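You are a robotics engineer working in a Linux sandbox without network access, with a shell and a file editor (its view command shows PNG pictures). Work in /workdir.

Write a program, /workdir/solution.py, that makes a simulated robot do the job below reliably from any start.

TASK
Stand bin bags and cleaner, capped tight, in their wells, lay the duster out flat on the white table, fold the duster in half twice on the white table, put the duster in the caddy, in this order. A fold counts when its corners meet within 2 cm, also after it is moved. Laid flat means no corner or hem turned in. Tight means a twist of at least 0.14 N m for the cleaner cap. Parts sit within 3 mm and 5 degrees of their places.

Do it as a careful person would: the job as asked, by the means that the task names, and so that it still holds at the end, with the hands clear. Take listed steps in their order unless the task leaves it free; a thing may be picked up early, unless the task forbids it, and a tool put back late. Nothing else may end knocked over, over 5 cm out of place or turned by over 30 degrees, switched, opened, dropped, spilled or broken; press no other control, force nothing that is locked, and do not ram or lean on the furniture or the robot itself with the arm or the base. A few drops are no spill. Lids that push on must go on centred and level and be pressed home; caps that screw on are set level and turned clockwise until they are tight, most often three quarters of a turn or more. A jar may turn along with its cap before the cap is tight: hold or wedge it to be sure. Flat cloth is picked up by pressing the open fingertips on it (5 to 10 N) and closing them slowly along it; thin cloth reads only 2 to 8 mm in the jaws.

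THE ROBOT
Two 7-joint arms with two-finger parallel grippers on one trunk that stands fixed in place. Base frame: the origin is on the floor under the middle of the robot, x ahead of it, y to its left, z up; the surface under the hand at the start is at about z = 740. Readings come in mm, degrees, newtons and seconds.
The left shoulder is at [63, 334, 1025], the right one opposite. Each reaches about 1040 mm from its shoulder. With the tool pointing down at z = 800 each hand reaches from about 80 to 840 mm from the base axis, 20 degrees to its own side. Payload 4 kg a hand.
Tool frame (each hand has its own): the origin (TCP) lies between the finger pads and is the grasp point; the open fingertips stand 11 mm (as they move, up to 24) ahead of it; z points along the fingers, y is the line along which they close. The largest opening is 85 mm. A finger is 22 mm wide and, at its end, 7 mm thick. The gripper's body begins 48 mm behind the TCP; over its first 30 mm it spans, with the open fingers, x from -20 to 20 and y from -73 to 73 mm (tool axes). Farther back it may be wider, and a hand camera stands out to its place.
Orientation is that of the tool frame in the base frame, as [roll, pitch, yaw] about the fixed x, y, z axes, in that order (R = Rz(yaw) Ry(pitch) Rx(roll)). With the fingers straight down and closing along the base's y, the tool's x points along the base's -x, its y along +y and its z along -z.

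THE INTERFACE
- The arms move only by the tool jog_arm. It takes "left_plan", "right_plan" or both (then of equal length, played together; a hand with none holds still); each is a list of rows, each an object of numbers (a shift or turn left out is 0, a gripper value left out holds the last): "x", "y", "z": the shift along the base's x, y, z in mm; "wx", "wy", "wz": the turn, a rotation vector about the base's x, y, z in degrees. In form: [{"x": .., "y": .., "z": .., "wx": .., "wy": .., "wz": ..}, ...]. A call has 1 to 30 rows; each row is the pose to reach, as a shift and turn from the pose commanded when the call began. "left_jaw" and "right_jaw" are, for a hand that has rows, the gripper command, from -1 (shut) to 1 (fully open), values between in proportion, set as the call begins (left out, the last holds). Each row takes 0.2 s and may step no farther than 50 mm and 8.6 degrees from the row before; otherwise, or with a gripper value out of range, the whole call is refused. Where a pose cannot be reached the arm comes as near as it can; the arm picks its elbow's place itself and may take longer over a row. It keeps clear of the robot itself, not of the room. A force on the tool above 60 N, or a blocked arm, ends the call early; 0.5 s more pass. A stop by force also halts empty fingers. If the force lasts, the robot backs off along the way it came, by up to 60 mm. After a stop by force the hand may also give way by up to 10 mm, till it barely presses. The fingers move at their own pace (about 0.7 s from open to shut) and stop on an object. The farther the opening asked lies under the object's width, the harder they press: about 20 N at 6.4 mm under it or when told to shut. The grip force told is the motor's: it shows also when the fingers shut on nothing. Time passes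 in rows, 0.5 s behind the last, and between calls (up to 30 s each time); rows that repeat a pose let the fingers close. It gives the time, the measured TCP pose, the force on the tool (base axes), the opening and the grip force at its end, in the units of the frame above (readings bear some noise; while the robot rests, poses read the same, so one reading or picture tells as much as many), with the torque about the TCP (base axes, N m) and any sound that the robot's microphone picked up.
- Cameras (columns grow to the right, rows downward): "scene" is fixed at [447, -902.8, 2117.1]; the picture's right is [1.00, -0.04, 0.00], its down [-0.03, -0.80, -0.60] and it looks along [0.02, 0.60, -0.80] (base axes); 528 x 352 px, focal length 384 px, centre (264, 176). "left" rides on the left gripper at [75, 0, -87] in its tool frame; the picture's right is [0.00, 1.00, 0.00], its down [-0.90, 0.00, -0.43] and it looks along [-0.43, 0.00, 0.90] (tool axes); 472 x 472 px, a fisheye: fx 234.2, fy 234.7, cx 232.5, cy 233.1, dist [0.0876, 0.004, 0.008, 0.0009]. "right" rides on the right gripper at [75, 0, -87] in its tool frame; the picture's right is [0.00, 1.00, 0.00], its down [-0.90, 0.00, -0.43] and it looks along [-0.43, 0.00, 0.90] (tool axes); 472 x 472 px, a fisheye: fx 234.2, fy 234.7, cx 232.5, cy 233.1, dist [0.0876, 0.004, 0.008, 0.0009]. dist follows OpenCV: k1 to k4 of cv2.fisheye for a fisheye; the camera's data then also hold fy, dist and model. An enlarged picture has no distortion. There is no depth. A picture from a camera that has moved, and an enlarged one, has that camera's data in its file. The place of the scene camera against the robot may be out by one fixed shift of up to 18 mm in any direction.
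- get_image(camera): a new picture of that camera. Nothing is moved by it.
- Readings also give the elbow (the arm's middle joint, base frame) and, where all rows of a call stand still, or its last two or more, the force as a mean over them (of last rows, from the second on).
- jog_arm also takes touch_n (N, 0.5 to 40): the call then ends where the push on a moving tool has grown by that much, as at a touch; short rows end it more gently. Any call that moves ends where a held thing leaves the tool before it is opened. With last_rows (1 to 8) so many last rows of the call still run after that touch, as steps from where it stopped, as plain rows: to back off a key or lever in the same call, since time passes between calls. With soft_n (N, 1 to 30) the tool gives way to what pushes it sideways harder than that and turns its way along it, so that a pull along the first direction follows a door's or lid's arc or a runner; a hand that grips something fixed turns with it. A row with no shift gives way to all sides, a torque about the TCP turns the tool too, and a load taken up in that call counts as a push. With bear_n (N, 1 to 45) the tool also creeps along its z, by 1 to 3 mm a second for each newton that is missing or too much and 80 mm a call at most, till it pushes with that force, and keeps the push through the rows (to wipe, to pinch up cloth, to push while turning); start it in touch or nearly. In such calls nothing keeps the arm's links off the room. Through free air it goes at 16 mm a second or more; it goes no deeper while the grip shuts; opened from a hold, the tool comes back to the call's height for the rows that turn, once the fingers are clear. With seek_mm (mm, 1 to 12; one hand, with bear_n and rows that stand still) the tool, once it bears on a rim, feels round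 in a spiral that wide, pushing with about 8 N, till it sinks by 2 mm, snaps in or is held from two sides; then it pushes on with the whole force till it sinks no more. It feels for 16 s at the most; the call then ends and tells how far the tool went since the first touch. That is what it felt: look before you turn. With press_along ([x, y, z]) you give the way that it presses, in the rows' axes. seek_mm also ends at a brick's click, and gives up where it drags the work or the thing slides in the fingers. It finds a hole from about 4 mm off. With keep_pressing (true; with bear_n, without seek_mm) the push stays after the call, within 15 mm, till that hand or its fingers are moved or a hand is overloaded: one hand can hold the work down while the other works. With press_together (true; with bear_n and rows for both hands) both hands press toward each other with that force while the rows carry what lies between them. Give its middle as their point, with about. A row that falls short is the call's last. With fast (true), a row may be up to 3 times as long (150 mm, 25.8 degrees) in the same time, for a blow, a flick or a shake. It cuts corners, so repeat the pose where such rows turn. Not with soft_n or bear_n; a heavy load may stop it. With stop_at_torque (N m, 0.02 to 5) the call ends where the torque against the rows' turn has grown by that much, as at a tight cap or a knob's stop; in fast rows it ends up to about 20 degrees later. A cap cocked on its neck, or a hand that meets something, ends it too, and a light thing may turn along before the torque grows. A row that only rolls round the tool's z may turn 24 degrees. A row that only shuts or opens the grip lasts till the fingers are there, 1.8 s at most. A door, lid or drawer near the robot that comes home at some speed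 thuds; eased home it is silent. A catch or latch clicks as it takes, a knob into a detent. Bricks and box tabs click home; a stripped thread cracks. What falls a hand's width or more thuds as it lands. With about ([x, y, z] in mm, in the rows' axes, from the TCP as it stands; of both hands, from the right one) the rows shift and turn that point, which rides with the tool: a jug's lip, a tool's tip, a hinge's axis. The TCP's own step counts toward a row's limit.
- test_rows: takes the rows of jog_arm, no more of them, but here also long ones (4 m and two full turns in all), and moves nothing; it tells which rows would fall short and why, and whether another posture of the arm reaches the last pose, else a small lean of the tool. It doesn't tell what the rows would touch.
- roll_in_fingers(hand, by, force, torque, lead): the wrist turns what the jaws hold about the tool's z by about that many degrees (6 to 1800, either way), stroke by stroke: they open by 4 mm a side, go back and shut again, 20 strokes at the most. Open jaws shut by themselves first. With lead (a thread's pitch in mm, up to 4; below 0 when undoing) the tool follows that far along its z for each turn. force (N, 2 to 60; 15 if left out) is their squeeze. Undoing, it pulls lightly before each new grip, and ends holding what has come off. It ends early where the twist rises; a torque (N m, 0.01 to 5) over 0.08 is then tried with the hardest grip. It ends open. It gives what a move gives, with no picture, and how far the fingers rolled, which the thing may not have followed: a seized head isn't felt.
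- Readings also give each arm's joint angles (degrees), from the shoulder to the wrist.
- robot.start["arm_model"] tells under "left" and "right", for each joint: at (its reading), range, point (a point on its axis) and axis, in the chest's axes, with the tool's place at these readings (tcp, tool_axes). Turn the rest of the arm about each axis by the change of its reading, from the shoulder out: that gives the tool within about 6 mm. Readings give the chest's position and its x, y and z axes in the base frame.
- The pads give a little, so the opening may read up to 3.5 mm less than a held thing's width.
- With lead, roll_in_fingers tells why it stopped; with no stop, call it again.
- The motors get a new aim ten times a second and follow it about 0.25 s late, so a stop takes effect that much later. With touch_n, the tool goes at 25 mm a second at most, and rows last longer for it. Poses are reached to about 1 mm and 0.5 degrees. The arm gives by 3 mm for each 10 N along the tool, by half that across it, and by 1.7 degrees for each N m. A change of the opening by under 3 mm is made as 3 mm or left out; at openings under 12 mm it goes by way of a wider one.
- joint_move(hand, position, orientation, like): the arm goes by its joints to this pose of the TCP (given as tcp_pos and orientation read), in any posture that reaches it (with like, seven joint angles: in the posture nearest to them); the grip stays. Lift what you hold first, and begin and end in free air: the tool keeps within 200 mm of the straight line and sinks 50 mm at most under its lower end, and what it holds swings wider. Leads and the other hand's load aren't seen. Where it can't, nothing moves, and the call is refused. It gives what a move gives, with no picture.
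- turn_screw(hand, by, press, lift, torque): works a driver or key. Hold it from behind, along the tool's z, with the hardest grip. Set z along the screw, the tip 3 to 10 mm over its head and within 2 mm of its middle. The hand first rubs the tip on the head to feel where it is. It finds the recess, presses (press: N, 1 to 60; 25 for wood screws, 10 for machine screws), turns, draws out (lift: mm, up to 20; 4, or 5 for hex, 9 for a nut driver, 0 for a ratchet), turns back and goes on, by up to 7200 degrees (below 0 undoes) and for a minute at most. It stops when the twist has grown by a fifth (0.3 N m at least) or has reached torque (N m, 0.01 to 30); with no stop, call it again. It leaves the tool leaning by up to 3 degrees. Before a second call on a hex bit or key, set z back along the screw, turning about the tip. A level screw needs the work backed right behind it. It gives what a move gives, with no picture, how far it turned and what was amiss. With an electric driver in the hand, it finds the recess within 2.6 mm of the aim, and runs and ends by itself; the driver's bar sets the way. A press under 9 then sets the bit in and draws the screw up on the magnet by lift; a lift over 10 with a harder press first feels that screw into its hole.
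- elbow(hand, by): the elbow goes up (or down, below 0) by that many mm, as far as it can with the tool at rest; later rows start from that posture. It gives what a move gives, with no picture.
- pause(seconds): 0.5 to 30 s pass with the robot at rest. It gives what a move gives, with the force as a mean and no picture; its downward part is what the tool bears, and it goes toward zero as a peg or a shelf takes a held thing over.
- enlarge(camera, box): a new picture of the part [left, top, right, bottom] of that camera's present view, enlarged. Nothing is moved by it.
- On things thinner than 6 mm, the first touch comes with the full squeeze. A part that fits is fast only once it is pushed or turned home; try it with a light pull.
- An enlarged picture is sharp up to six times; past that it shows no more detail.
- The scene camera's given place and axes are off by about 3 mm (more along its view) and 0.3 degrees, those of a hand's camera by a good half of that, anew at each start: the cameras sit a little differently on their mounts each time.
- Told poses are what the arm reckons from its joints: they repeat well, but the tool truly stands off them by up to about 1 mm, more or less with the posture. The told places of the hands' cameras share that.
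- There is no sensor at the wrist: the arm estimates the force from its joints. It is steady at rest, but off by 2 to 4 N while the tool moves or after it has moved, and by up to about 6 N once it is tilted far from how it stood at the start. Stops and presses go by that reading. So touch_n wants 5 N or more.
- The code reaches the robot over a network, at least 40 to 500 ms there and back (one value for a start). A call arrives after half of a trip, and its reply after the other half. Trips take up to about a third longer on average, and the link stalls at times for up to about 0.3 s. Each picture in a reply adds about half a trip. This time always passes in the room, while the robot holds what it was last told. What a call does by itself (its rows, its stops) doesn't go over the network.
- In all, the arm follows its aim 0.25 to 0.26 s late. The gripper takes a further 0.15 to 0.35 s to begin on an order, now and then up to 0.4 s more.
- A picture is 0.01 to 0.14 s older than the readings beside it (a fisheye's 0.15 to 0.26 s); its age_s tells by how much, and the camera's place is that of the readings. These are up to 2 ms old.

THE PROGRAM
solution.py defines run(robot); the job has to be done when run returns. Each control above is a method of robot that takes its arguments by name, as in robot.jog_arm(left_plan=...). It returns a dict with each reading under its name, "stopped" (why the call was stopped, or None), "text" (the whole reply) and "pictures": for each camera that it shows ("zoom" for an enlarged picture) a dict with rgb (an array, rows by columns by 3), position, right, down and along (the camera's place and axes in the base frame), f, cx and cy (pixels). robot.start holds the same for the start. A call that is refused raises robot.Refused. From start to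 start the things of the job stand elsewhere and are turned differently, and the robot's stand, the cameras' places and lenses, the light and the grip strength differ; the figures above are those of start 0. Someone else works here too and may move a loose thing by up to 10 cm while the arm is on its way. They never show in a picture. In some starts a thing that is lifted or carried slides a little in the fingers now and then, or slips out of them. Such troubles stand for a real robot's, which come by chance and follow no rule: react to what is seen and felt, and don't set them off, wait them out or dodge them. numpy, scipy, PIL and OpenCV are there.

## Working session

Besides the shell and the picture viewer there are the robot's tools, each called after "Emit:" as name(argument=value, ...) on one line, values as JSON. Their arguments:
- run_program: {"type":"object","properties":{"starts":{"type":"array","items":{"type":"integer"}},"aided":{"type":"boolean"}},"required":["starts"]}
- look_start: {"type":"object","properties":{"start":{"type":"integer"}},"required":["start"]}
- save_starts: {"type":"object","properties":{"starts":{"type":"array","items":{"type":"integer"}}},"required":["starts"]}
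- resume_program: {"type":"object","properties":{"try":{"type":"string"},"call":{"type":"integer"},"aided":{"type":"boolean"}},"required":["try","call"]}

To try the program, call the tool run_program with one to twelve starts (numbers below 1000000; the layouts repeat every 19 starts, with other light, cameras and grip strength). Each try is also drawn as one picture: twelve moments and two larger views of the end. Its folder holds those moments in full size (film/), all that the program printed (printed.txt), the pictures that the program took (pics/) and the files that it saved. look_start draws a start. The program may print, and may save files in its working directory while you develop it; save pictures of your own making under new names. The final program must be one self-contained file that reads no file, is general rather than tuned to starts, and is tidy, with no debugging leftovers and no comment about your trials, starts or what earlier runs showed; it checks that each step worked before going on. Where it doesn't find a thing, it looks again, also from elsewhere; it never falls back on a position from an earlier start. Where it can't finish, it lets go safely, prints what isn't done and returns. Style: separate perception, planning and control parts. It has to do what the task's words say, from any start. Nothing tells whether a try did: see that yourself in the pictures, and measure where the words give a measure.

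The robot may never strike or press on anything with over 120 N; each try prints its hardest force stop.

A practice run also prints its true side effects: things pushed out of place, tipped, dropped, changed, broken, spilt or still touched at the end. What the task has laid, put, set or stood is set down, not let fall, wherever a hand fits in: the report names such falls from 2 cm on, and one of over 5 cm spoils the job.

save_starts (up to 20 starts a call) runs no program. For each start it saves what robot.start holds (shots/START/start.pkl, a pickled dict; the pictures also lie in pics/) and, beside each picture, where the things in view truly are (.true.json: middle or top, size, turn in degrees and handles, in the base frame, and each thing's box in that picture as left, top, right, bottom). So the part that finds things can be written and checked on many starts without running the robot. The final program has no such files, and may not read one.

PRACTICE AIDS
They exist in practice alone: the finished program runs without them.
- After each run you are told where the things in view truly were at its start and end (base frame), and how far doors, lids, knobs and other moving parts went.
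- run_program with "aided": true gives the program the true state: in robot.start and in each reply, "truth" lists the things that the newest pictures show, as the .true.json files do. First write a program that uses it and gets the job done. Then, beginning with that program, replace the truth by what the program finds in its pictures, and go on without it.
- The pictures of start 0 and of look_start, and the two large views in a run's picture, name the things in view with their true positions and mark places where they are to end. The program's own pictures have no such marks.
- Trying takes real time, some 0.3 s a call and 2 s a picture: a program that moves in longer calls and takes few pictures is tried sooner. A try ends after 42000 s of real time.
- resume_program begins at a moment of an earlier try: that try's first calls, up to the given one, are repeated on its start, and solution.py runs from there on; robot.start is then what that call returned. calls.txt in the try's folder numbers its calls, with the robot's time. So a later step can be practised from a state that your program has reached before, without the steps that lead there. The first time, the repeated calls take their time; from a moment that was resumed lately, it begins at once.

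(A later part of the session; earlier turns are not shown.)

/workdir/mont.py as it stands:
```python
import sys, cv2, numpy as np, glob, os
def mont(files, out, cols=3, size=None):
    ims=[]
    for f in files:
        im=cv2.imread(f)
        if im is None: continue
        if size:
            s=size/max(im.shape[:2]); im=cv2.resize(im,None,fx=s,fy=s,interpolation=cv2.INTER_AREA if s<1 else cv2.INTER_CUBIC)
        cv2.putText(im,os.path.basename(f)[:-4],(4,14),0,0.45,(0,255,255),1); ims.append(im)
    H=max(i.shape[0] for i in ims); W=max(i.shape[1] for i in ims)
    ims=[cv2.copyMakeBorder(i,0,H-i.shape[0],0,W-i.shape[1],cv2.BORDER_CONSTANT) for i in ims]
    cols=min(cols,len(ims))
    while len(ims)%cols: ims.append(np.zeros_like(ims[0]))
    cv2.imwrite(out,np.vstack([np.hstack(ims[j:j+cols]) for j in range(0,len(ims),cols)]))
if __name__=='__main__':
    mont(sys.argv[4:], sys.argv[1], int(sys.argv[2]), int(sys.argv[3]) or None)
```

```bash
cd /workdir && cat src/i_duster.py
```

```text
# ----------------------------------------------------------------------
# The duster
# ----------------------------------------------------------------------

class ClothHands:
    """Looks at the duster, pinches it and lets it go."""

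    def __init__(self, rig, scene):
        self.rig, self.scene = rig, scene
        self.centre = flat_middle(scene.table, scene.caddy) + vec(60, 280)

    def rest(self, *hands):
        for hand in hands:
            pose = self.rig.pose(hand)
            if norm(pose.point - REST[hand].point) > 20:
                self.rig.insist({hand: pose.at(max(pose.point[2], CLEAR_Z))}, opening=FULLY_OPEN)
                self.rig.unwind(hand, REST[hand])

    def look(self, z=TABLE_Z + 4, distance=400):
        """A sharp view of the whole duster from above its middle."""
        rig, table = self.rig, self.scene.table
        spots = [table.low + spot for spot in vec((200, 650), (250, 950), (250, 300), (400, 650))]
        for _ in range(9):
            hand = "left" if self.centre[1] > table.low[1] + 760 else "right"
            self.rest(other(hand))
            rig.insist({hand: rig.pose(hand).at(max(rig.point(hand)[2], CLEAR_Z))}, opening=FULLY_OPEN)
            rig.unwind(hand, viewing_pose(hand, at_height(self.centre, z), distance))
            rig.stay([hand], 1)
            outline = ClothView([rig.picture(hand)], (table.low + table.high) / 2, TABLE_SIZE / 2 + 30, z, 2).outline()
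            if len(outline) < 100:
                if not spots:
                    break
                self.centre = spots.pop(0)
                continue
            low, high = outline.min(0) - 15, outline.max(0) + 15
            seen_from, self.centre = self.centre, (low + high) / 2
            if norm(self.centre - seen_from) < 80:
                counts = np.ceil((high - low) / 200).astype(int)
                half = (high - low) / counts / 2
                tiles = [rig.close_up(hand, at_height(low + half * (2 * vec(*tile) + 1), z), half + 6)
                         for tile in np.ndindex(*counts)]
                return ClothView([tile for tile in tiles if tile], self.centre, (high - low) / 2, z, 0.7)
        raise Lost("the duster was not found on the table")

    def sight(self, hand, corner, inward, z=TABLE_Z + 4, reach=25):
        """The corner nearest to where one is expected, as the hand's own camera sees it; None if none is."""
        camera = self.rig.close_up(hand, at_height(corner, z), reach + 22)
        tips = ClothView([camera], corner, reach + 22, z, 0.7).corners_near(corner, inward, reach) if camera else []
        return min(tips, key=lambda tip: norm(tip - corner), default=None)

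    def hover(self, pinches):
        rig = self.rig
        opening = max(pinch.stack.opening for pinch in pinches.values())
        self.rest(*(hand for hand in HANDS if hand not in pinches))
        ways = {hand: [pinch.start.at(CLEAR_Z), pinch.start.shifted(z=55)] for hand, pinch in pinches.items()}
        if not rig.move(ways, opening=opening, hold=1):
            raise Trouble("the hands did not get over the duster")

    def pinch(self, pinches, force=7):
        """Press the open fingertips on the duster and close them along it, the inner ones staying put."""
        rig = self.rig
        stack = next(iter(pinches.values())).stack
        rig.move({hand: pinch.start for hand, pinch in pinches.items()}, step=20)
        rig.bear(pinches, force)
        for share in (0.66, 0.33, 0):
            width = stack.ridge + (stack.opening - stack.ridge) * share
            self._slide(pinches, width, width if share else 0, force)
        rig.move({hand: rig.pose(hand).shifted(*pinch.inward * 4, 12) for hand, pinch in pinches.items()}, step=12)
        self.check_hold(pinches)

    def _slide(self, pinches, width, opening, force, shares=(0.15, 0.6, 1)):
        goals = {}
        for hand, pinch in pinches.items():
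            now, was = self.rig.pose(hand), self.rig.opening(hand)
            fingertips = now.backed(-tips_ahead(was)).point[2] + was / 2 * math.sin(math.radians(now.lean @ pinch.inward))
            goals[hand] = [now.toward(pinch.pose(width, fingertips), share) for share in shares]
        self.rig.move(goals, opening=opening, bear_n=force, press_along=[0, 0, -1])

    def check_hold(self, hands):
        if min(self.rig.opening(hand) for hand in hands) < 1.8:
            raise Trouble("the duster is not between the fingers")

    def carry(self, ways, step):
        arrived = self.rig.move(ways, step=step, hold=1)
        self.check_hold(ways)
        if not arrived:
            raise Trouble("the duster could not be carried all the way")

    def release(self, outward, stack, opening, force=5):
        """Pin the duster under one finger of each hand while the other one opens `outward`."""
        rig = self.rig
        rig.bear(outward, force)
        pins = {}
        for hand, way in outward.items():
            pose = rig.pose(hand)
            tips = pose.backed(-tips_ahead(0)).point[:2]
            pins[hand] = Pinch(hand, tips - way * rig.opening(hand) / 2, -way, pose.yaw, stack,
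                               tilt=pose.lean @ left_of(-way))
        for width in np.linspace(stack.ridge, opening, 4)[1:]:
            self._slide(pins, width, width, force, shares=(0, 0.5, 1))
        rig.move({hand: rig.pose(hand).shifted(z=15) for hand in outward}, step=8)
        rig.insist({hand: rig.pose(hand).shifted(z=60) for hand in outward}, step=20)

    def let_go(self):
        """Set down whatever the hands still hold of the duster, and take them away."""
        rig = self.rig
        for hand in HANDS:
            pose = rig.pose(hand)
            if 1 < rig.opening(hand) < 25 and pose.point[2] > TABLE_Z + 60:
                over_caddy = self.scene.caddy.gap(pose.point) < 40
                rig.move({hand: pose.at(TABLE_Z + (85 if over_caddy else 50))}, step=25)
        for hand in HANDS:
            if rig.opening(hand) < 25:
                rig.stay([hand], 2, opening=50)
        self.rest(*HANDS)


class Folding:
    """Lays the duster out flat, folds it twice and puts it in the caddy's tray."""

    SKEW = 9.0

    def __init__(self, rig, scene):
        self.rig, self.scene = rig, scene
        self.hands = ClothHands(rig, scene)
        self.chance = np.random.default_rng(0)

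    # Laying out

    def lay_flat(self):
        """Shake the duster out till it lies flat where it can be folded; return its corners."""
        table, caddy = self.scene.table, self.scene.caddy
        middle = flat_middle(table, caddy)
        for _ in range(24):
            view = self.hands.look()
            corners = view.flat_corners()
            if corners is not None and self._foldable(corners, middle):
                return corners
            try:
                spread = plan_spread(view.hem_runs(), table, caddy, self.chance)
                if spread:
                    self._spread(spread, middle)
                else:
                    self._trail(plan_trail(view, table, caddy, self.chance), middle)
            except Trouble as trouble:
                print(f"Trouble: {trouble}.")
                self.hands.let_go()
        raise Trouble("the duster did not come to lie flat")

    def _foldable(self, corners, middle):
        return (norm(corners.mean(0) - middle) < 40 and abs(heading(corners[1] - corners[0])) < 12
                and self.scene.caddy.gap(corners).min() > 25 and self.scene.table.holds(corners, 4).all())

    def _spread(self, spread, middle):
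        hands = self.hands
        hands.hover(spread.pinches)
        hands.pinch(spread.pinches)
        hands.carry(spread.ways(middle), step=[30] + [40] * 5 + [25] * 3)
        hands.centre = middle
        hands.release({hand: vec(-spread.side, 0) for hand in HANDS}, SINGLE, 60)

    def _trail(self, plan, middle):
        if plan is None:
            raise Trouble("no edge of the duster is within reach")
        hands, (pinch, turn) = self.hands, plan
        hands.hover({"left": pinch})
        hands.pinch({"left": pinch})
        hands.carry({"left": trail_way(pinch, turn, middle)}, step=[30, 45, 45, 30, 25])
        hands.centre = middle + vec(-20, 70)
        hands.release({"left": -direction(heading(pinch.inward) + turn)}, SINGLE, 60)

    # Folding

    def fold_first(self, corners):
        """Take the near corners over onto the far ones; return where those lay at the last."""
        hands = self.hands
        near, far = dict(right=corners[0], left=corners[3]), dict(right=corners[1], left=corners[2])
        left = unit(near["left"] - near["right"])
        ahead = -left_of(left)
        within = {"left": -left, "right": left}

        def pinches():
            return {hand: Pinch.on_edge(hand, near[hand] + within[hand] * CORNER_INSET, ahead,
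                                        heading(-within[hand]) % 360 + (180 if hand == "left" else -180))
                    for hand in HANDS}

        def ways(shares):
            return {hand: fold_way(pinch, at_height(far[hand] + within[hand] * CORNER_INSET + left * self.SKEW
                                                    - ahead * SINGLE.bite, TABLE_Z + 13), shares)
                    for hand, pinch in pinches().items()}

        hands.hover(pinches())
        for hand in HANDS:
            seen = hands.sight(hand, near[hand], ahead + within[hand], reach=10)
            if seen is None:
                raise Trouble("the duster no longer lies where it was seen")
            near[hand] = (near[hand] + seen) / 2
        hands.pinch(pinches())
        hands.carry(ways(np.arange(1, 9) / 10), step=40)
        for share in (0.96, 1.0):
            for hand in HANDS:
                seen = hands.sight(hand, far[hand], within[hand] - ahead)
                far[hand] = far[hand] if seen is None else seen
            hands.carry(ways([share]), step=20)
        hands.centre = corners.mean(0) + ahead * DUSTER_SIDE / 4
        hands.release({hand: ahead for hand in HANDS}, replace(SINGLE, drop=-4), 70)
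        return far

    def fold_second(self, far):
        """Take the right end of the strip over onto its left end."""
        hands = self.hands
        left = unit(far["left"] - far["right"])
        nearer = left_of(left)
        edge = far["right"] + nearer * 35
        goal = at_height(far["left"] + nearer * 35 - left * (DOUBLE.bite - 12), TABLE_Z + 24)
        pinch = min((Pinch.on_edge(hand, edge, left, stack=DOUBLE) for hand in HANDS),
                    key=lambda pinch: 2 * strain(pinch.hand, pinch.start)
                    + strain(pinch.hand, Pose(goal + vec(0, 0, 24), pinch.yaw, left * 10)))
        hands.hover({pinch.hand: pinch})
        hands.pinch({pinch.hand: pinch})
        hands.carry({pinch.hand: fold_way(pinch, goal, np.arange(1, 11) / 10)}, step=[40] * 8 + [20] * 2)
        hands.centre = far["left"] + (nearer - left) * DUSTER_SIDE / 4
        hands.release({pinch.hand: left}, replace(DOUBLE, drop=-6), 80)

    # Into the tray

    def put_in_tray(self, view):
        """Take the folded duster by its fold and draw it over the tray's wall."""
        hands, caddy = self.hands, self.scene.caddy
        outline = view.outline()
        middle = (outline.min(0) + outline.max(0)) / 2
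        fold = outline[(np.abs(outline[:, 0] - middle[0]) < 40) & (outline[:, 1] < middle[1])]
        slope, y = np.polyfit(fold[:, 0] - middle[0], fold[:, 1], 1)
        pinch = Pinch.on_edge("right", vec(middle[0], y), unit(vec(-slope, 1)), stack=FOURFOLD)
        yaw = pinch.yaw + wrap(heading(caddy.to_tray) - heading(pinch.inward))
        hands.hover({"right": pinch})
        hands.pinch({"right": pinch}, force=8)
        way = [tips_pose("right", at_height(caddy.tray + caddy.to_tray * along, TABLE_Z + height), yaw,
                         caddy.to_tray * lean)
               for along, height, lean in ((175, 70, 0), (100, 65, -25), (30, 50, -25), (-15, 30, -25), (-30, 24, 15))]
        hands.carry({"right": way}, step=[20, 20, 15, 15, 15])
        hands.centre = caddy.tray
        hands.release({"right": -caddy.to_tray}, replace(FOURFOLD, drop=8), 60, force=7)
```

```bash
cd /workdir && cat src/g_control.py dev/common.py dev/exp6.py tmp/trials.py solution.py
```

```text
# ======================================================================
# Control
# ======================================================================

FULLY_OPEN = 85.0
MOST_ROWS = 30


class Trouble(Exception):
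    """A step did not work; the message says what was seen or felt."""


class Lost(Trouble):
    """A thing shows in none of the looks for it."""


class Rig:
    """The robot's two hands and their cameras, moved and aimed in the base frame."""

    def __init__(self, robot):
        self.robot = robot
        self.reading = dict(robot.start)
        self.lenses = {}
        self.gains = {}
        self.camera_error = {hand: np.zeros(3) for hand in HANDS}

    def call(self, name, **arguments):
        reply = getattr(self.robot, name)(**arguments)
        self.reading.update(reply)
        return reply

    # Readings

    def point(self, hand):
        return vec(*self.reading[hand + "_tcp_pos"])

    def axes(self, hand):
        return Rotation.from_euler("xyz", self.reading[hand + "_orientation"], degrees=True).as_matrix()

    def pose(self, hand):
        last_joint = self.reading[hand + "_joint angles"][6] * (-1 if hand == "left" else 1)
        return Pose.from_axes(self.point(hand), self.axes(hand), easy_yaw(hand, self.point(hand)) + last_joint)

    def opening(self, hand):
        return self.reading[hand + "_opening"]

    def force(self, hand):
        return vec(*self.reading[hand + "_wrist_force"])

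    def twist(self, hand):
        return self.reading[hand + "_ft_torque"][2]

    # Moves

    @staticmethod
    def _jaws(hands, opening):
        if opening is None:
            return {}
        return {hand + "_jaw": float(np.clip(2 * opening / FULLY_OPEN - 1, -1, 1)) for hand in hands}

    @staticmethod
    def _row(base, pose):
        values = (*(pose.point - base.point), *turn_between(base.axes, pose.axes))
        return {key: round(float(value), 3) for key, value in zip(("x", "y", "z", "wx", "wy", "wz"), values)}

    def move(self, goals, step=45.0, opening=None, hold=0, **options):
        """Take each hand through its goals, `step` mm a row; tell whether nothing cut the move short."""
        goals = {hand: way if isinstance(way, list) else [way] for hand, way in goals.items()}
        legs = max(len(way) for way in goals.values())
        rows = plan_rows({hand: self.pose(hand) for hand in goals}, goals, np.broadcast_to(step, legs))
        rows = {hand: self._eased(poses) + poses[-1:] * hold for hand, poses in rows.items()}
        total = max(len(poses) for poses in rows.values())
        rows = {hand: poses[:1] * (total - len(poses)) + poses for hand, poses in rows.items()}
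        for first in range(0, total - 1, MOST_ROWS):
            plans = {hand + "_plan": [self._row(poses[first], pose)
                                      for pose in poses[first + 1:first + 1 + MOST_ROWS]]
                     for hand, poses in rows.items()}
            reply = self.call("jog_arm", **plans, **self._jaws(goals, opening), **options)
            if reply["stopped"] or "out of reach" in reply["text"]:
                return False
        return True

    @staticmethod
    def _eased(poses):
        """The poses with more of them in front where the first one has far to lean."""
        extra = int(norm(turn_between(poses[0].axes, poses[1].axes)) / 8.4)
        return [poses[0].toward(poses[1], i / (extra + 1)) for i in range(extra + 1)] + poses[1:]

    def insist(self, goals, **options):
        """Move, and go on if cloth that slides off the fingers has ended the call."""
        return self.move(goals, **options) or self.move(goals, **options)

    def aim(self, hand, pose):
        """Go to the pose, and correct what is left of the arm's error."""
        pose = within_reach(hand, pose)
        for _ in range(3):
            self.move({hand: pose})
            if norm(self.point(hand) - pose.point) < 0.4 and norm(turn_between(self.axes(hand), pose.axes)) < 0.25:
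                return

    def travel(self, hand, pose, height, **options):
        """Go to the pose by way of at least that height."""
        now = self.pose(hand)
        return self.move({hand: [now.at(max(now.point[2], height)), pose.at(max(pose.point[2], height)), pose]},
                         **options)

    def stay(self, hands, rows, opening=None, **options):
        plans = {hand + "_plan": [{"z": 0.0}] * rows for hand in hands}
        return self.call("jog_arm", **plans, **self._jaws(hands, opening), **options)

    def bear(self, hands, force):
        """Creep down till each hand presses with about that force."""
        for _ in range(4):
            self.stay(hands, 4, bear_n=force, press_along=[0, 0, -1])
            if all(self.force(hand)[2] > force - 3 for hand in hands):
                return

    def roll(self, hand, angle, **options):
        """Turn the hand about the upright, anticlockwise seen from above."""
        steps = math.ceil(abs(angle) / (10 if options else 20))
        rows = [{"wz": angle * (step + 1) / steps} for step in range(steps)]
        return self.call("jog_arm", **{hand + "_plan": rows + rows[-1:]}, **options)

    def unwind(self, hand, pose):
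        """Go by the joints to the pose, with the elbow up and the wrist untwisted."""
        side = -1 if hand == "left" else 1
        like = [side * heading(outward(hand, pose.point)), 20, 0, 85, 0, 75,
                side * (pose.yaw - easy_yaw(hand, pose.point))]
        orientation = Rotation.from_matrix(pose.axes).as_euler("xyz", degrees=True)
        self.call("joint_move", hand=hand, position=pose.point.tolist(), orientation=orientation.tolist(),
                  like=[float(angle) for angle in like])

    # Pictures

    def picture(self, hand):
        data = self.call("get_image", camera=hand)["pictures"][hand]
        to_tool = self.axes(hand).T
        self.lenses[hand] = (data, to_tool @ (data["position"] - self.point(hand)),
                             {key: to_tool @ data[key] for key in ("right", "down", "along")})
        if hand not in self.gains:
            self.gains[hand] = colour_gains(data["rgb"])
        return self._camera(hand, data)

    def _camera(self, hand, data):
        return Camera({**data, "rgb": data["rgb"] * self.gains[hand],
                       "position": data["position"] - self.axes(hand) @ self.camera_error[hand]})

    def close_up(self, hand, centre, half):
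        """An enlarged picture of the level square round `centre`; None if that is out of view."""
        if hand not in self.lenses:
            self.picture(hand)
        data, mount, axes = self.lenses[hand]
        tool = self.axes(hand)
        lens = Camera({**data, "position": self.point(hand) + tool @ mount,
                       **{key: tool @ axis for key, axis in axes.items()}})
        square = vec((1, 1, 0), (1, -1, 0), (-1, 1, 0), (-1, -1, 0), (1, 0, 0), (-1, 0, 0), (0, 1, 0), (0, -1, 0))
        pixels = lens.project(centre + square * np.append(np.broadcast_to(half, 2), 0))
        size = vec(*lens.rgb.shape[1::-1])
        low, high = np.clip(pixels.min(0), 20, size - 20), np.clip(pixels.max(0), 20, size - 20)
        if (high - low).min() < 12:
            return None
        box = [int(low[0]), int(low[1]), math.ceil(high[0]), math.ceil(high[1])]
        return self.enlarged(hand, box)

    def enlarged(self, hand, box):
        if hand not in self.lenses:
            self.picture(hand)
        return self._camera(hand, self.call("enlarge", camera=hand, box=box)["pictures"]["zoom"])
rig=Rig(spy)
def looked(a,v):
    save('look',v); return f'area {v.area/DUSTER_SIDE**2:.2f} runs {[round(run_length(r)) for r in v.hem_runs()]} corners {len(v.corners)}'
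trace(ClothHands,'look',looked)
trace(ClothHands,'pinch',lambda a,r:{h:(p.pin.round().tolist(),round(heading(p.inward)),round(p.yaw),p.stack.layers,rig.opening(h)) for h,p in a[0].items()})
trace(ClothHands,'carry'); trace(ClothHands,'release')
trace(Folding,'_spread',lambda a,r:f'span {a[0].span:.0f} side {a[0].side} turn {a[0].turn:.0f}'); trace(Folding,'_trail')
def snap(name,cam='scene',box=None):
    p=spy.enlarge(camera=cam,box=box)['pictures']['zoom'] if box else spy.get_image(camera=cam)['pictures'][cam]
    spy.show(name,np.ascontiguousarray(p['rgb'][...,::-1]))
def scene_zoom(name,point,half=45):
    c=Camera(spy.get_image(camera='scene')['pictures']['scene']); u,v=c.project(point)
    snap(name,'scene',[int(u-half),int(v-half),int(u+half),int(v+half)])
def ridge_pair(ends,inward,stack,tilt=0):
    P={}
    for h in HANDS:
        out=unit(ends[h]-ends[other(h)]); y=heading(out)+180; e=easy_yaw(h,ends[h])
        P[h]=Pinch(h,ends[h],inward,e+wrap(y-e),stack,-tilt*np.sign(out@left_of(inward)),True)
    return P
def drape(P,trail,mid,stops):
    c=np.mean([p.pin for p in P.values()],axis=0)
    W={h:[tips_pose(h,at_height(p.pin+(mid-c)*k+trail*a,TABLE_Z+z),p.yaw,left_of(p.inward)*p.tilt+trail*l) for k,a,z,l in stops] for h,p in P.items()}
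    spy.say('leans',{h:[w.lean.round().tolist() for w in W[h]] for h in W}); return W
def slip_off(opening=30):
    rig.stay(HANDS,2,opening=opening); spy.say('opened',spy.duster())
    rig.insist({h:rig.pose(h).backed(45) for h in HANDS},step=12); spy.say('backed',spy.duster())
    rig.insist({h:rig.pose(h).shifted(z=80) for h in HANDS})
def iron(P,trail,low,opening=30,first=10,last=22,force=6):
    T={h:rig.pose(h).backed(-24).point for h in P}
    rig.stay(HANDS,2,opening=opening)
    rig.insist({h:rig.pose(h).shifted(*(-trail*22),26) for h in HANDS},step=12); spy.say('backed',spy.duster())
    Q=lambda h,a,z: tips_pose(h,at_height(T[h][:2]-trail*a,TABLE_Z+z),P[h].yaw,left_of(P[h].inward)*P[h].tilt)
    rig.insist({h:[rig.pose(h).shifted(z=30),Q(h,first,low+50)] for h in HANDS},opening=0)
    rig.move({h:[Q(h,first,low+26),Q(h,(first+2*last)/3,low+10),Q(h,last,low)] for h in HANDS},step=8); spy.say('down',spy.duster())
    rig.bear(HANDS,force); spy.say('pressed',[rig.point(h)[2]-24-TABLE_Z for h in HANDS],spy.duster()); snap('pressed','left')
    rig.insist({h:[rig.pose(h).shifted(z=20),rig.pose(h).shifted(z=80)] for h in HANDS},step=[10,40]); spy.say('ironed',spy.duster())
def drape2(P,mid,stops,turn):
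    """stops: (share of shift and turn, x ahead of mid, z, lean)"""
    c=np.mean([p.pin for p in P.values()],axis=0); W={}
    for h,p in P.items():
        W[h]=[]
        for k,a,z,l in stops:
            R=turn_matrix([0,0,turn*k])[:2,:2]; out=unit(R@(p.pin-c))
            pose=tips_pose(h,at_height(c+(mid-c)*k+R@(p.pin-c)+vec(a,0),TABLE_Z+z),p.yaw+turn*k,-out*abs(p.tilt))
            ax=turn_matrix([0,-l,0])@pose.axes
            tips=pose.backed(-24).point
            W[h].append(Pose.from_axes(tips-24*ax[:,2],ax,pose.yaw))
    spy.say('leans',{h:[(w.lean.round().tolist(),round(strain(h,w))) for w in W[h]] for h in W}); return W
def quiet_drape(P,trail,mid,stops):
    c=np.mean([p.pin for p in P.values()],axis=0)
    return {h:[tips_pose(h,at_height(p.pin+(mid-c)*k+trail*a,TABLE_Z+z),p.yaw,left_of(p.inward)*p.tilt+trail*l) for k,a,z,l in stops] for h,p in P.items()}
def stackup(trail):
    """corners sorted by height: (along trail, across, z) from the mean"""
    C=truth(); C=C[np.argsort(C[:,2])]; m=C.mean(0)
    return [(round((c-m)[:2]@trail),round((c-m)[:2]@left_of(trail)),round(c[2]-740)) for c in C],spread(C)
from devrig import *
S=load_src(); globals().update({k:v for k,v in S.__dict__.items() if not k.startswith('__')})
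TRIALS=open('/workdir/tmp/trials.py').read()
def camd(c):
    return dict(rgb=np.clip(c.rgb,0,255).astype(np.uint8),position=c.position,right=c.axes[0],down=c.axes[1],along=c.axes[2],f=c.focal[0],fy=c.focal[1],cx=c.centre[0],cy=c.centre[1],dist=c.dist,model='fisheye' if c.dist is not None else 'pin')
def order(C):
    m=C[:,:2].mean(0); a=[wrap(heading(c[:2]-m)) for c in C]
    return [int(np.argmin([abs(wrap(x-t)) for x in a])) for t in (135,-135,-45,45)]  # near-left, near-right, far-right, far-left
def run(robot):
    spy=Spy(robot); S.print=spy.say
    def truth():
        d=spy.thing('duster'); return np.array(d['own_corners']) if d else np.zeros((4,3))
    def spread(C): return round(max(norm(a[:2]-b[:2]) for a in C for b in C))
    init=S.ClothView.__init__
    def spied(self,cameras,centre,half,z,step):
        init(self,cameras,centre,half,z,step); self.args=(cameras,centre,half,z,step)
    S.ClothView.__init__=spied
    def save(name,v,corners=True):
        c,*r=v.args; spy.keep(name,([camd(x) for x in c],*r))
        im=draw(v,v.corners if corners else (),truth() if spy.thing('duster') else (),gain=1.2); cv2.putText(im,f'{spy.no} c{spy.n} {name}',(4,14),0,0.5,(0,255,255),1); spy.show(name,im)
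    def trace(cls,name,show=None):
        f=getattr(cls,name)
        def g(self,*a,**k):
            try: r=f(self,*a,**k)
            except S.Trouble as e:
                spy.say(name,'RAISED',e); raise
            spy.say(name,show(a,r) if show else '',spy.duster()); return r
        setattr(cls,name,g)
    try:
        exec(TRIALS,{**globals(),**locals()})
    except Exception: spy.say(traceback.format_exc())
exec(open('/workdir/dev/common.py').read())
sc=Scene(rig); sc.table=Table(vec(250,-662),vec(830,538)); sc.caddy=Caddy(vec(521,-371),vec(0,1))
fo=Folding(rig,sc); hands=fo.hands; hands.centre=vec(460,-30)
c=hands.look().flat_corners(); ids=order(truth())
left=unit(c[3]+c[2]-c[0]-c[1]); ahead=-left_of(left)
P=ridge_pair({'left':(c[2]+c[3])/2-left*12,'right':(c[0]+c[1])/2+left*12},ahead,Stack(1,36,0,6))
hands.hover(P); hands.pinch(P); mid=vec(500,20); T=-ahead
def f1():
    C=truth()[ids]; return (C[0]-C[3]).round(),(C[1]-C[2]).round()
go=lambda stops,step=25: rig.move(quiet_drape(P,T,mid,stops),step=step,hold=1)
go([(0,0,80,0),(0.5,0,160,0)])
for name,l,le,z in (('l25-0',25,0,10),):
    go([(1,110,150,l)],35); go([(1,110,128,l),(1,60,105,l),(1,10,75,l),(1,-30,40,l),(1,-60,z+2,l),(1,-70,z,le)]); spy.say(name,f1())
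hands.release({h:-T for h in HANDS},SINGLE,50)
hands.centre=mid
v=hands.look(z=TABLE_Z+9,distance=330); spy.say('FOLD1',f1())
o=v.outline(); mid=(o.min(0)+o.max(0))/2; half=(o.max(0)-o.min(0))[0]/2
P=ridge_pair({'left':mid+ahead*(half-20),'right':mid-ahead*(half-16)},left,Stack(2,36,0,10),tilt=6); T=left
hands.hover(P); hands.pinch(P,force=7); mid=vec(500,100); snap('ridge','right')
go([(0,0,80,0),(0.5,0,165,0)]); spy.say('hung',stackup(T)); snap('hung','right')
for name,l,le,z in (('l0',0,0,17),('l40',40,40,20),('l40-0',40,0,17)):
    go([(1,110,155,l)],35); go([(1,110,130,l),(1,60,108,l),(1,10,80,l),(1,-30,46,l),(1,-60,z+2,l),(1,-70,z,le)]); spy.say(name,stackup(T)); snap(name,'right')
    if name!='l40-0': go([(1,-20,110,0),(1,0,165,0)],35)
hands.release({h:-left for h in HANDS},DOUBLE,60); hands.centre=mid
v=hands.look(z=TABLE_Z+16,distance=330); spy.say('FOLD2',stackup(T))
import sys; sys.path.insert(0,'/workdir/dev')
from exp6 import run
```

```bash
cd /workdir && cat src/c_cloth_vision.py src/e_planning.py dev/devrig.py dev/mont.py dev/last.sh
```

```text
# ----------------------------------------------------------------------
# The duster
# ----------------------------------------------------------------------

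DUSTER_SIDE = 292.0
RUN_STEP = 2.0


@dataclass
class Corner:
    """A corner of the duster: its tip, the headings of its two hems and how clearly it shows."""
    tip: np.ndarray
    hems: tuple
    score: float

    @property
    def inward(self):
        return unit(direction(self.hems[0]) + direction(self.hems[1]))


class ClothView(TopView):
    """The duster's green, its dark hem and its outline in a top view."""

    def __init__(self, cameras, centre, half, z, step):
        super().__init__(cameras, centre, half, z, step)
        red, green, blue = np.moveaxis(self.blur(self.rgb, 0.7), -1, 0)
        tint = (green - np.maximum(red, blue)) / (green + 8)
        self.green = (tint > 0.13) & (red > blue - 0.12 * green) & self.seen
        self.green = self.morph(self.green, cv2.MORPH_OPEN, 3)
        around = self.morph(green, cv2.MORPH_CLOSE, 9)
        darkness = (around - green) / (around + 4)
        greyness = np.clip((0.42 - tint) / 0.2, 0, 1)
        near_green = self.morph(self.green, cv2.MORPH_DILATE, 13)
        self.hem = np.clip((darkness - 0.12) / 0.25, 0, 1) * greyness * near_green * self.seen
        self.mask = largest_patch(self.morph(self.green | (self.hem > 0.5), cv2.MORPH_CLOSE, 5))

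    @property
    def area(self):
        return self.mask.sum() * self.step ** 2

    def outline(self):
        return resampled(self.outline_of(self.mask), RUN_STEP)

    @cached_property
    def corners(self):
        """The places where two hems end in a right angle round green cloth, the clearest first."""
        seeds = self.place(np.argwhere((self.hem > 0.4) & self.morph(self.mask, cv2.MORPH_DILATE, 7)))
        if not len(seeds):
            return []
        headings = np.arange(0, 360, 6)
        spokes = np.array([direction(a) for a in headings])

        def along(image, radii):
            return self.sample(image, seeds[:, None, None] + spokes[None, :, None] * radii[:, None])

        hem = self.blur(self.morph(self.hem, cv2.MORPH_DILATE, 2), 0.6)
        stretches = along(hem, np.linspace(3, 19, 9)).reshape(len(seeds), -1, 3, 3).mean(-1)
        arm = 0.5 * (stretches.min(-1) + stretches.mean(-1))
        onward = np.roll(along(hem, np.linspace(6, 14, 4)).mean(-1), len(headings) // 2, axis=1)
        fill = along(self.green & (self.hem < 0.3), np.linspace(8, 16, 3)).mean(-1)
        best = np.full(len(seeds), -1.0)
        best_hems = np.zeros((len(seeds), 2))
        for gap in range(10, 21):
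            inside = np.mean([np.roll(fill, -k, axis=1) for k in range(4, gap - 3)], axis=0)
            score = (np.minimum(arm, np.roll(arm, -gap, axis=1)) * inside
                     - 0.5 * np.maximum(onward, np.roll(onward, -gap, axis=1))
                     - 0.25 * ((gap - 15) / 5) ** 2)
            first = score.argmax(1)
            better = score.max(1) > best
            best[better] = score.max(1)[better]
            best_hems[better] = np.stack([headings[first], headings[first] + 6 * gap], 1)[better]
        found = []
        for i in np.argsort(-best):
            if best[i] < 0.5:
                break
            if all(norm(seeds[i] - other.tip[:2]) > 6 for other in found):
                found.append(Corner(at_height(seeds[i], self.z), tuple(best_hems[i]), float(best[i])))
        return found

    def corners_near(self, place, inward, reach):
        """The tips of the clear corners within `reach` of the place that open toward `inward`."""
        return [corner.tip[:2] for corner in self.corners
                if norm(corner.tip[:2] - place[:2]) < reach and corner.inward @ unit(inward) > 0.8]

    def flat_corners(self):
        """The four corners, anticlockwise from the near right one, if the duster lies flat; else None."""
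        outline = self.outline()
        if self.area < 0.96 * DUSTER_SIDE ** 2 or sum(map(len, self.hem_runs())) < 0.94 * len(outline):
            return None
        turn = wrap(cv2.minAreaRect(outline.astype(np.float32))[2], 90)
        corners = []
        for inward in (direction(turn + angle) for angle in (45, 135, -135, -45)):
            corners += self.corners_near(outline[np.argmin(outline @ inward)], inward, 10)[:1]
        sides = np.linalg.norm(np.roll(corners, 1, axis=0) - corners, axis=-1)
        return np.array(corners) if len(corners) == 4 and np.abs(sides - DUSTER_SIDE).max() < 14 else None

    def hem_runs(self):
        """The stretches of hem that lie on the outline without a kink, each with the cloth on its left."""
        outline = self.outline()
        if len(outline) < 60:
            return []
        outline = ndimage.gaussian_filter1d(outline, 1.5, axis=0, mode="wrap")
        ahead, behind = np.roll(outline, -6, axis=0) - outline, outline - np.roll(outline, 6, axis=0)
        bend = np.abs(np.arctan2(cross2(behind.T, ahead.T), (behind * ahead).sum(1)))
        kink = (bend > math.radians(38)) & (bend == ndimage.maximum_filter1d(bend, 9, mode="wrap"))
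        dark = self.sample(self.morph(self.hem, cv2.MORPH_DILATE, 7), outline)
        hem = ndimage.median_filter(dark, 7, mode="wrap") > 0.4
        breaks = np.flatnonzero(kink | ~hem)
        if not len(breaks):
            return []
        twice = np.vstack([outline, outline])
        ends = np.append(breaks[1:], breaks[0] + len(outline))
        return sorted((twice[start:end + 1] for start, end in zip(breaks, ends) if end - start > 15),
                      key=len, reverse=True)


def resampled(loop, step):
    """The closed line, anticlockwise, with its points `step` apart."""
    if len(loop) < 3:
        return loop
    if cv2.contourArea(loop.astype(np.float32), oriented=True) < 0:
        loop = loop[::-1]
    loop = ndimage.gaussian_filter1d(loop, 1.5, axis=0, mode="wrap")
    loop = np.vstack([loop, loop[:1]])
    lengths = np.append(0, np.cumsum(np.linalg.norm(np.diff(loop, axis=0), axis=1)))
    return np.column_stack([np.interp(np.arange(0, lengths[-1], step), lengths, part) for part in loop.T])


# ======================================================================
# Planning
# ======================================================================

SHOULDERS = {"left": vec(60, 330, 1025), "right": vec(60, -330, 1025)}
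UPPER_ARM, FOREARM, WRIST_TO_TCP = 421.0, 314.0, 310.0
CAMERA_ON_TOOL = vec(75, 0, -87)


def other(hand):
    return HANDS[hand == "left"]


def outward(hand, point):
    return unit(np.asarray(point)[:2] - SHOULDERS[hand][:2])


def easy_yaw(hand, point):
    """The yaw at which the last wrist joint is in the middle of its range."""
    return 180 + heading(outward(hand, point))


def yaw_closing_along(hand, point, line, then_turn=0.0):
    """The yaw that shuts the fingers along `line` and leaves the wrist room for a later turn."""
    middle = easy_yaw(hand, point) - then_turn / 2
    return middle + wrap(heading(line) - 90 - middle, 180)


def comfortable(hand, pose):
    """Whether the arm, elbow up, reaches the pose with its elbow and wrist clear of their ends."""
    along = pose.axes[:, 2]
    reach = pose.point - WRIST_TO_TCP * along - SHOULDERS[hand]
    span = norm(reach)
    if not 262 < span < 724:
        return False
    pitch = (math.atan2(reach[2], norm(reach[:2]))
             - math.acos((FOREARM ** 2 + span ** 2 - UPPER_ARM ** 2) / (2 * FOREARM * span)))
    forearm = np.append(unit(reach[:2]) * math.cos(pitch), math.sin(pitch))
    return forearm @ along > math.cos(math.radians(108))


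def within_reach(hand, pose):
    """The pose, leaning as little as it must for the arm to reach it."""
    out = outward(hand, pose.point)
    near = norm(pose.point[:2] - SHOULDERS[hand][:2]) < 300 and pose.point[2] < 900
    for extra in range(80):
        leaning = replace(pose, lean=pose.lean + out * (-extra if near else extra))
        if comfortable(hand, leaning):
            return leaning
    return pose


def strain(hand, pose):
    """How much more than the pose asks the hand has to lean to get there."""
    reached = within_reach(hand, pose)
    return norm(reached.lean - pose.lean) if comfortable(hand, reached) else 90.0


def tips_ahead(opening):
    return float(np.interp(opening, (20, 32, 45, 60, 70, 85), (24, 23.3, 22, 19, 16.5, 11)))


def tips_pose(hand, tips, yaw, lean=(0, 0), opening=0.0):
    """The pose that has the middle of the fingertips at `tips`."""
    pose = Pose(tips, yaw, vec(*lean))
    lean = within_reach(hand, pose.backed(tips_ahead(opening))).lean
    return replace(pose, lean=lean).backed(tips_ahead(opening))


def viewing_pose(hand, target, distance, yaw=180.0):
    """A pose whose camera sees `target` from `distance` above, well clear of the fingers."""
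    pose = Pose(np.asarray(target, float), yaw)
    for _ in range(4):
        point = target - pose.axes @ (CAMERA_ON_TOOL + vec(0, 0, distance))
        pose = within_reach(hand, Pose(point, yaw, pose.lean * 0.5))
    return pose


def plan_rows(starts, goals, steps):
    """Poses, one list a hand and all equally long, that run through the goals in even steps."""
    rows = {hand: [pose] for hand, pose in starts.items()}
    for index, step in enumerate(steps):
        legs = {hand: (rows[hand][-1], within_reach(hand, way[min(index, len(way) - 1)]))
                for hand, way in goals.items()}
        count = max(math.ceil(max(norm(b.point - a.point) / step, norm(turn_between(a.axes, b.axes)) / 8,
                                  abs(b.yaw - a.yaw) / 8, 0.1)) for a, b in legs.values())
        while True:
            fresh = {hand: [within_reach(hand, a.toward(b, (i + 1) / count)) for i in range(count)]
                     for hand, (a, b) in legs.items()}
            if count > 200 or all(norm(turn_between(a.axes, b.axes)) < 8.4 for hand, poses in fresh.items()
                                  for a, b in zip(poses, poses[1:])):
                break
            count += 1 + count // 4
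        for hand, poses in fresh.items():
            rows[hand] += poses
    return rows


@dataclass(frozen=True)
class Hold:
    """How a thing is held from above: how far its foot hangs below the TCP, and how wide it is there."""
    thing: Round
    hang: float
    width: float


HOLDS = {hold.thing: hold for hold in (Hold(ROLL, 98, 36), Hold(BOTTLE, 102, 50), Hold(CAP, 26, 34),
                                       Hold(CAPPED, 150, 34))}


def side_hold(top):
    """The left hand's pose round a standing bottle, its camera uppermost and clear of the cap."""
    return Pose(at_height(top + vec(0, 3, 0), TABLE_Z + 40), 90.0, vec(0, -75))


def hand_outline(opening):
    """Points on the outside of the hand, in its tool frame."""
    half = opening / 2
    parts = [((-11, 11), (-half - 14, half + 14), (-24, 0)),
             ((-20, 20), (-half - 32, half + 32), (20, 50)),
             ((-20, 20), (-70, -35, 35, 70), (60, 90)),
             ((-55, 0, 50, 100), (-17, 17), (85, 120)),
             ((-40, 0, 40, 80), (-48, 0, 48), (145,))]
    return np.array([(x, y, -behind) for xs, ys, behinds in parts for x in xs for y in ys for behind in behinds])


def clearance(pose, opening, standing, caddy):
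    """How near the hand comes to the caddy and to the things, given as {thing: middle of its top}."""
    points = pose.point + hand_outline(opening) @ pose.axes.T
    gaps = [np.hypot(caddy.gap(points), np.maximum(points[:, 2] - WELL_RIM_Z, 0))]
    for thing, top in standing.items():
        aside = np.linalg.norm(points[:, :2] - top[:2], axis=1) - thing.radius
        gaps.append(np.hypot(np.maximum(aside, 0), np.maximum(points[:, 2] - top[2] - 4, 0)))
    return float(np.min(gaps))


def clearest_grasp(hand, point, opening, standing, caddy):
    """The upright pose at the point that keeps the hand clear with the least turn of the wrist."""
    poses = [Pose(point, 180.0 + turn) for turn in range(-135, 136, 15)]
    return max(poses, key=lambda pose: min(clearance(pose, opening, standing, caddy), 25)
               - abs(pose.yaw - easy_yaw(hand, point)) / 40)


def passing_height(start, end, load, standing, caddy):
    """The height at which the hand and its load clear everything on the straight way between two poses."""
    foot = [np.append(direction(angle) * load.thing.radius * share, load.hang)
            for angle in range(0, 360, 30) for share in (0.5, 1)]
    outline = np.vstack([hand_outline(load.width), foot])
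    poses = [start.toward(end, share).at(0) for share in np.linspace(0, 1, 40)]
    parts = np.vstack([pose.point + outline @ pose.axes.T for pose in poses])
    under = np.where(caddy.gap(parts) < 15, WELL_RIM_Z, TABLE_Z)
    for thing, top in standing.items():
        near = np.linalg.norm(parts[:, :2] - top[:2], axis=1) < thing.radius + 25
        under[near] = np.maximum(under[near], top[2])
    return float((under - parts[:, 2]).max()) + 20


def free_spot(wanted, table, caddy, standing, room):
    """The place on the table nearest to `wanted` with so much room round it."""
    spots = wanted + np.mgrid[-200:201:10, -200:201:10].reshape(2, -1).T
    free = table.holds(spots, 60) & (caddy.gap(spots) > 70)
    for top in standing.values():
        free &= np.linalg.norm(spots - top[:2], axis=1) > room
    return spots[np.argmin(np.linalg.norm(spots - wanted, axis=1) + 1e4 * ~free)]
"""development only: logging wrapper"""
import os,re,time,pickle,sys,traceback,json
sys.path.insert(0,'/workdir/dev')
from viz import *
class Spy:
    def __init__(s,robot):
        s._r=robot; s.start=robot.start; s.Refused=robot.Refused; s.n=0; s.t0=time.time(); s.truth=robot.start.get('truth',[]); s.f=open('log.txt','w'); s.t=robot.start.get('t',0)
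        s.no=int(re.search(r'start(\d+)',os.getcwd()).group(1)); s.pics=[]
    def say(s,*a):
        print(f'[{s.n} t={s.t:.0f} r={time.time()-s.t0:.0f}]',*a,file=s.f,flush=True)
    def thing(s,name,key=None):
        L=[t for t in s.truth if t['name']==name and (key is None or key in t)]; return L[-1] if L else None
    def duster(s):
        d=s.thing('duster'); return (str([[int(a) for a in c] for c in d['own_corners']]).replace(' ','')+f" open={d['lies_open']} top={d['top_z']:.0f}") if d else ''
    def __getattr__(s,name):
        def call(**k):
            s.n+=1
            try: r=getattr(s._r,name)(**k)
            except s.Refused as e:
                s.say('REFUSED',name,e); raise
            if r.get('truth'):
                new=r['truth']; names={t['name'] for t in new}; s.truth=[t for t in s.truth if t['name'] not in names]+new
            if 't' in r:
                s.t=r['t']; hs=[h for h in ('left','right') if h+'_plan' in k or k.get('hand')==h] or ['left','right']
                o=f"{name} "+' '.join(f'{a}={round(v,2) if isinstance(v,float) else v}' for a,v in k.items() if not a.endswith('_plan') and a not in('position','orientation','like'))
                for h in hs: o+=f" |{h[0]} n={len(k.get(h+'_plan',[]))} p={r[h+'_tcp_pos']} f={r[h+'_wrist_force']} tz={r[h+'_ft_torque'][2]} o={r[h+'_opening']} g={r[h+'_grip_force']} j={[round(a) for a in r[h+'_joint angles']]}".replace(', ',',')
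                extra=[l for l in r['text'].split('\n') if not l.startswith(('left_','right_','t:','chest','left joints','right joints'))]
                if extra: o+=' !! '+' | '.join(extra)
                print(f'    c{s.n} t={s.t:.1f}',o,'#',s.duster(),file=s.f,flush=True)
            for c,p in r.get('pictures',{}).items():
                s.pics.append((s.n,k.get('camera'),[float(a) for a in p['position']],float(p['f']),float(p['cx']),s.truth))
            return r
        return call
    def keep(s,name,obj):
        pickle.dump(dict(obj=obj,truth=s.truth,call=s.n),open(f'k{s.n:03d}_{name}.pkl','wb'))
    def show(s,name,im): cv2.imwrite(f'v{s.n:03d}_{name}.png',im)
"""montage of v*.png of runs: mont.py RUN [pattern] [scale] [cols]"""
import sys,glob,cv2,numpy as np
sys.path.insert(0,'/workdir/dev')
from viz import grid
run=sys.argv[1]; pat=sys.argv[2] if len(sys.argv)>2 else '*'; sc=float(sys.argv[3]) if len(sys.argv)>3 else 0.5; cols=int(sys.argv[4]) if len(sys.argv)>4 else 6
fs=sorted(glob.glob(f'/workdir/runs/{run}/v*{pat}.png'))
ims=[cv2.resize(cv2.imread(f),None,fx=sc,fy=sc,interpolation=cv2.INTER_AREA) for f in fs]
for im,f in zip(ims,fs): cv2.putText(im,f.split('/')[-2][4:].replace('start','s')+' '+f.split('/')[-1][1:-4],(4,im.shape[0]-5),0,0.45,(0,0,255),1)
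cv2.imwrite('/workdir/tmp/a.png',grid(ims,cols)); print(len(ims))
cd /workdir; d=$(ls -d runs/* | tail -1); echo $d; grep -v '^    c' $d/log.txt | cut -c1-${1:-260}; grep '!!' $d/log.txt | sed 's/|.*!!/!!/' | cut -c1-260
python3 - "$d" <<'PY'
import sys,glob,cv2,numpy as np
ims=[cv2.imread(f) for f in sorted(glob.glob(sys.argv[1]+'/v*.png'))]
if ims:
    rows=[[]]
    for i in ims:
        if sum(j.shape[1] for j in rows[-1])+i.shape[1]>1500 and rows[-1]: rows.append([])
        rows[-1].append(i)
    R=[np.hstack([cv2.copyMakeBorder(i,0,max(j.shape[0] for j in r)-i.shape[0],0,0,0) for i in r]) for r in rows]
    W=max(r.shape[1] for r in R); cv2.imwrite('tmp/a.png',np.vstack([cv2.copyMakeBorder(r,0,0,0,W-r.shape[1],0) for r in R]))
PY
```

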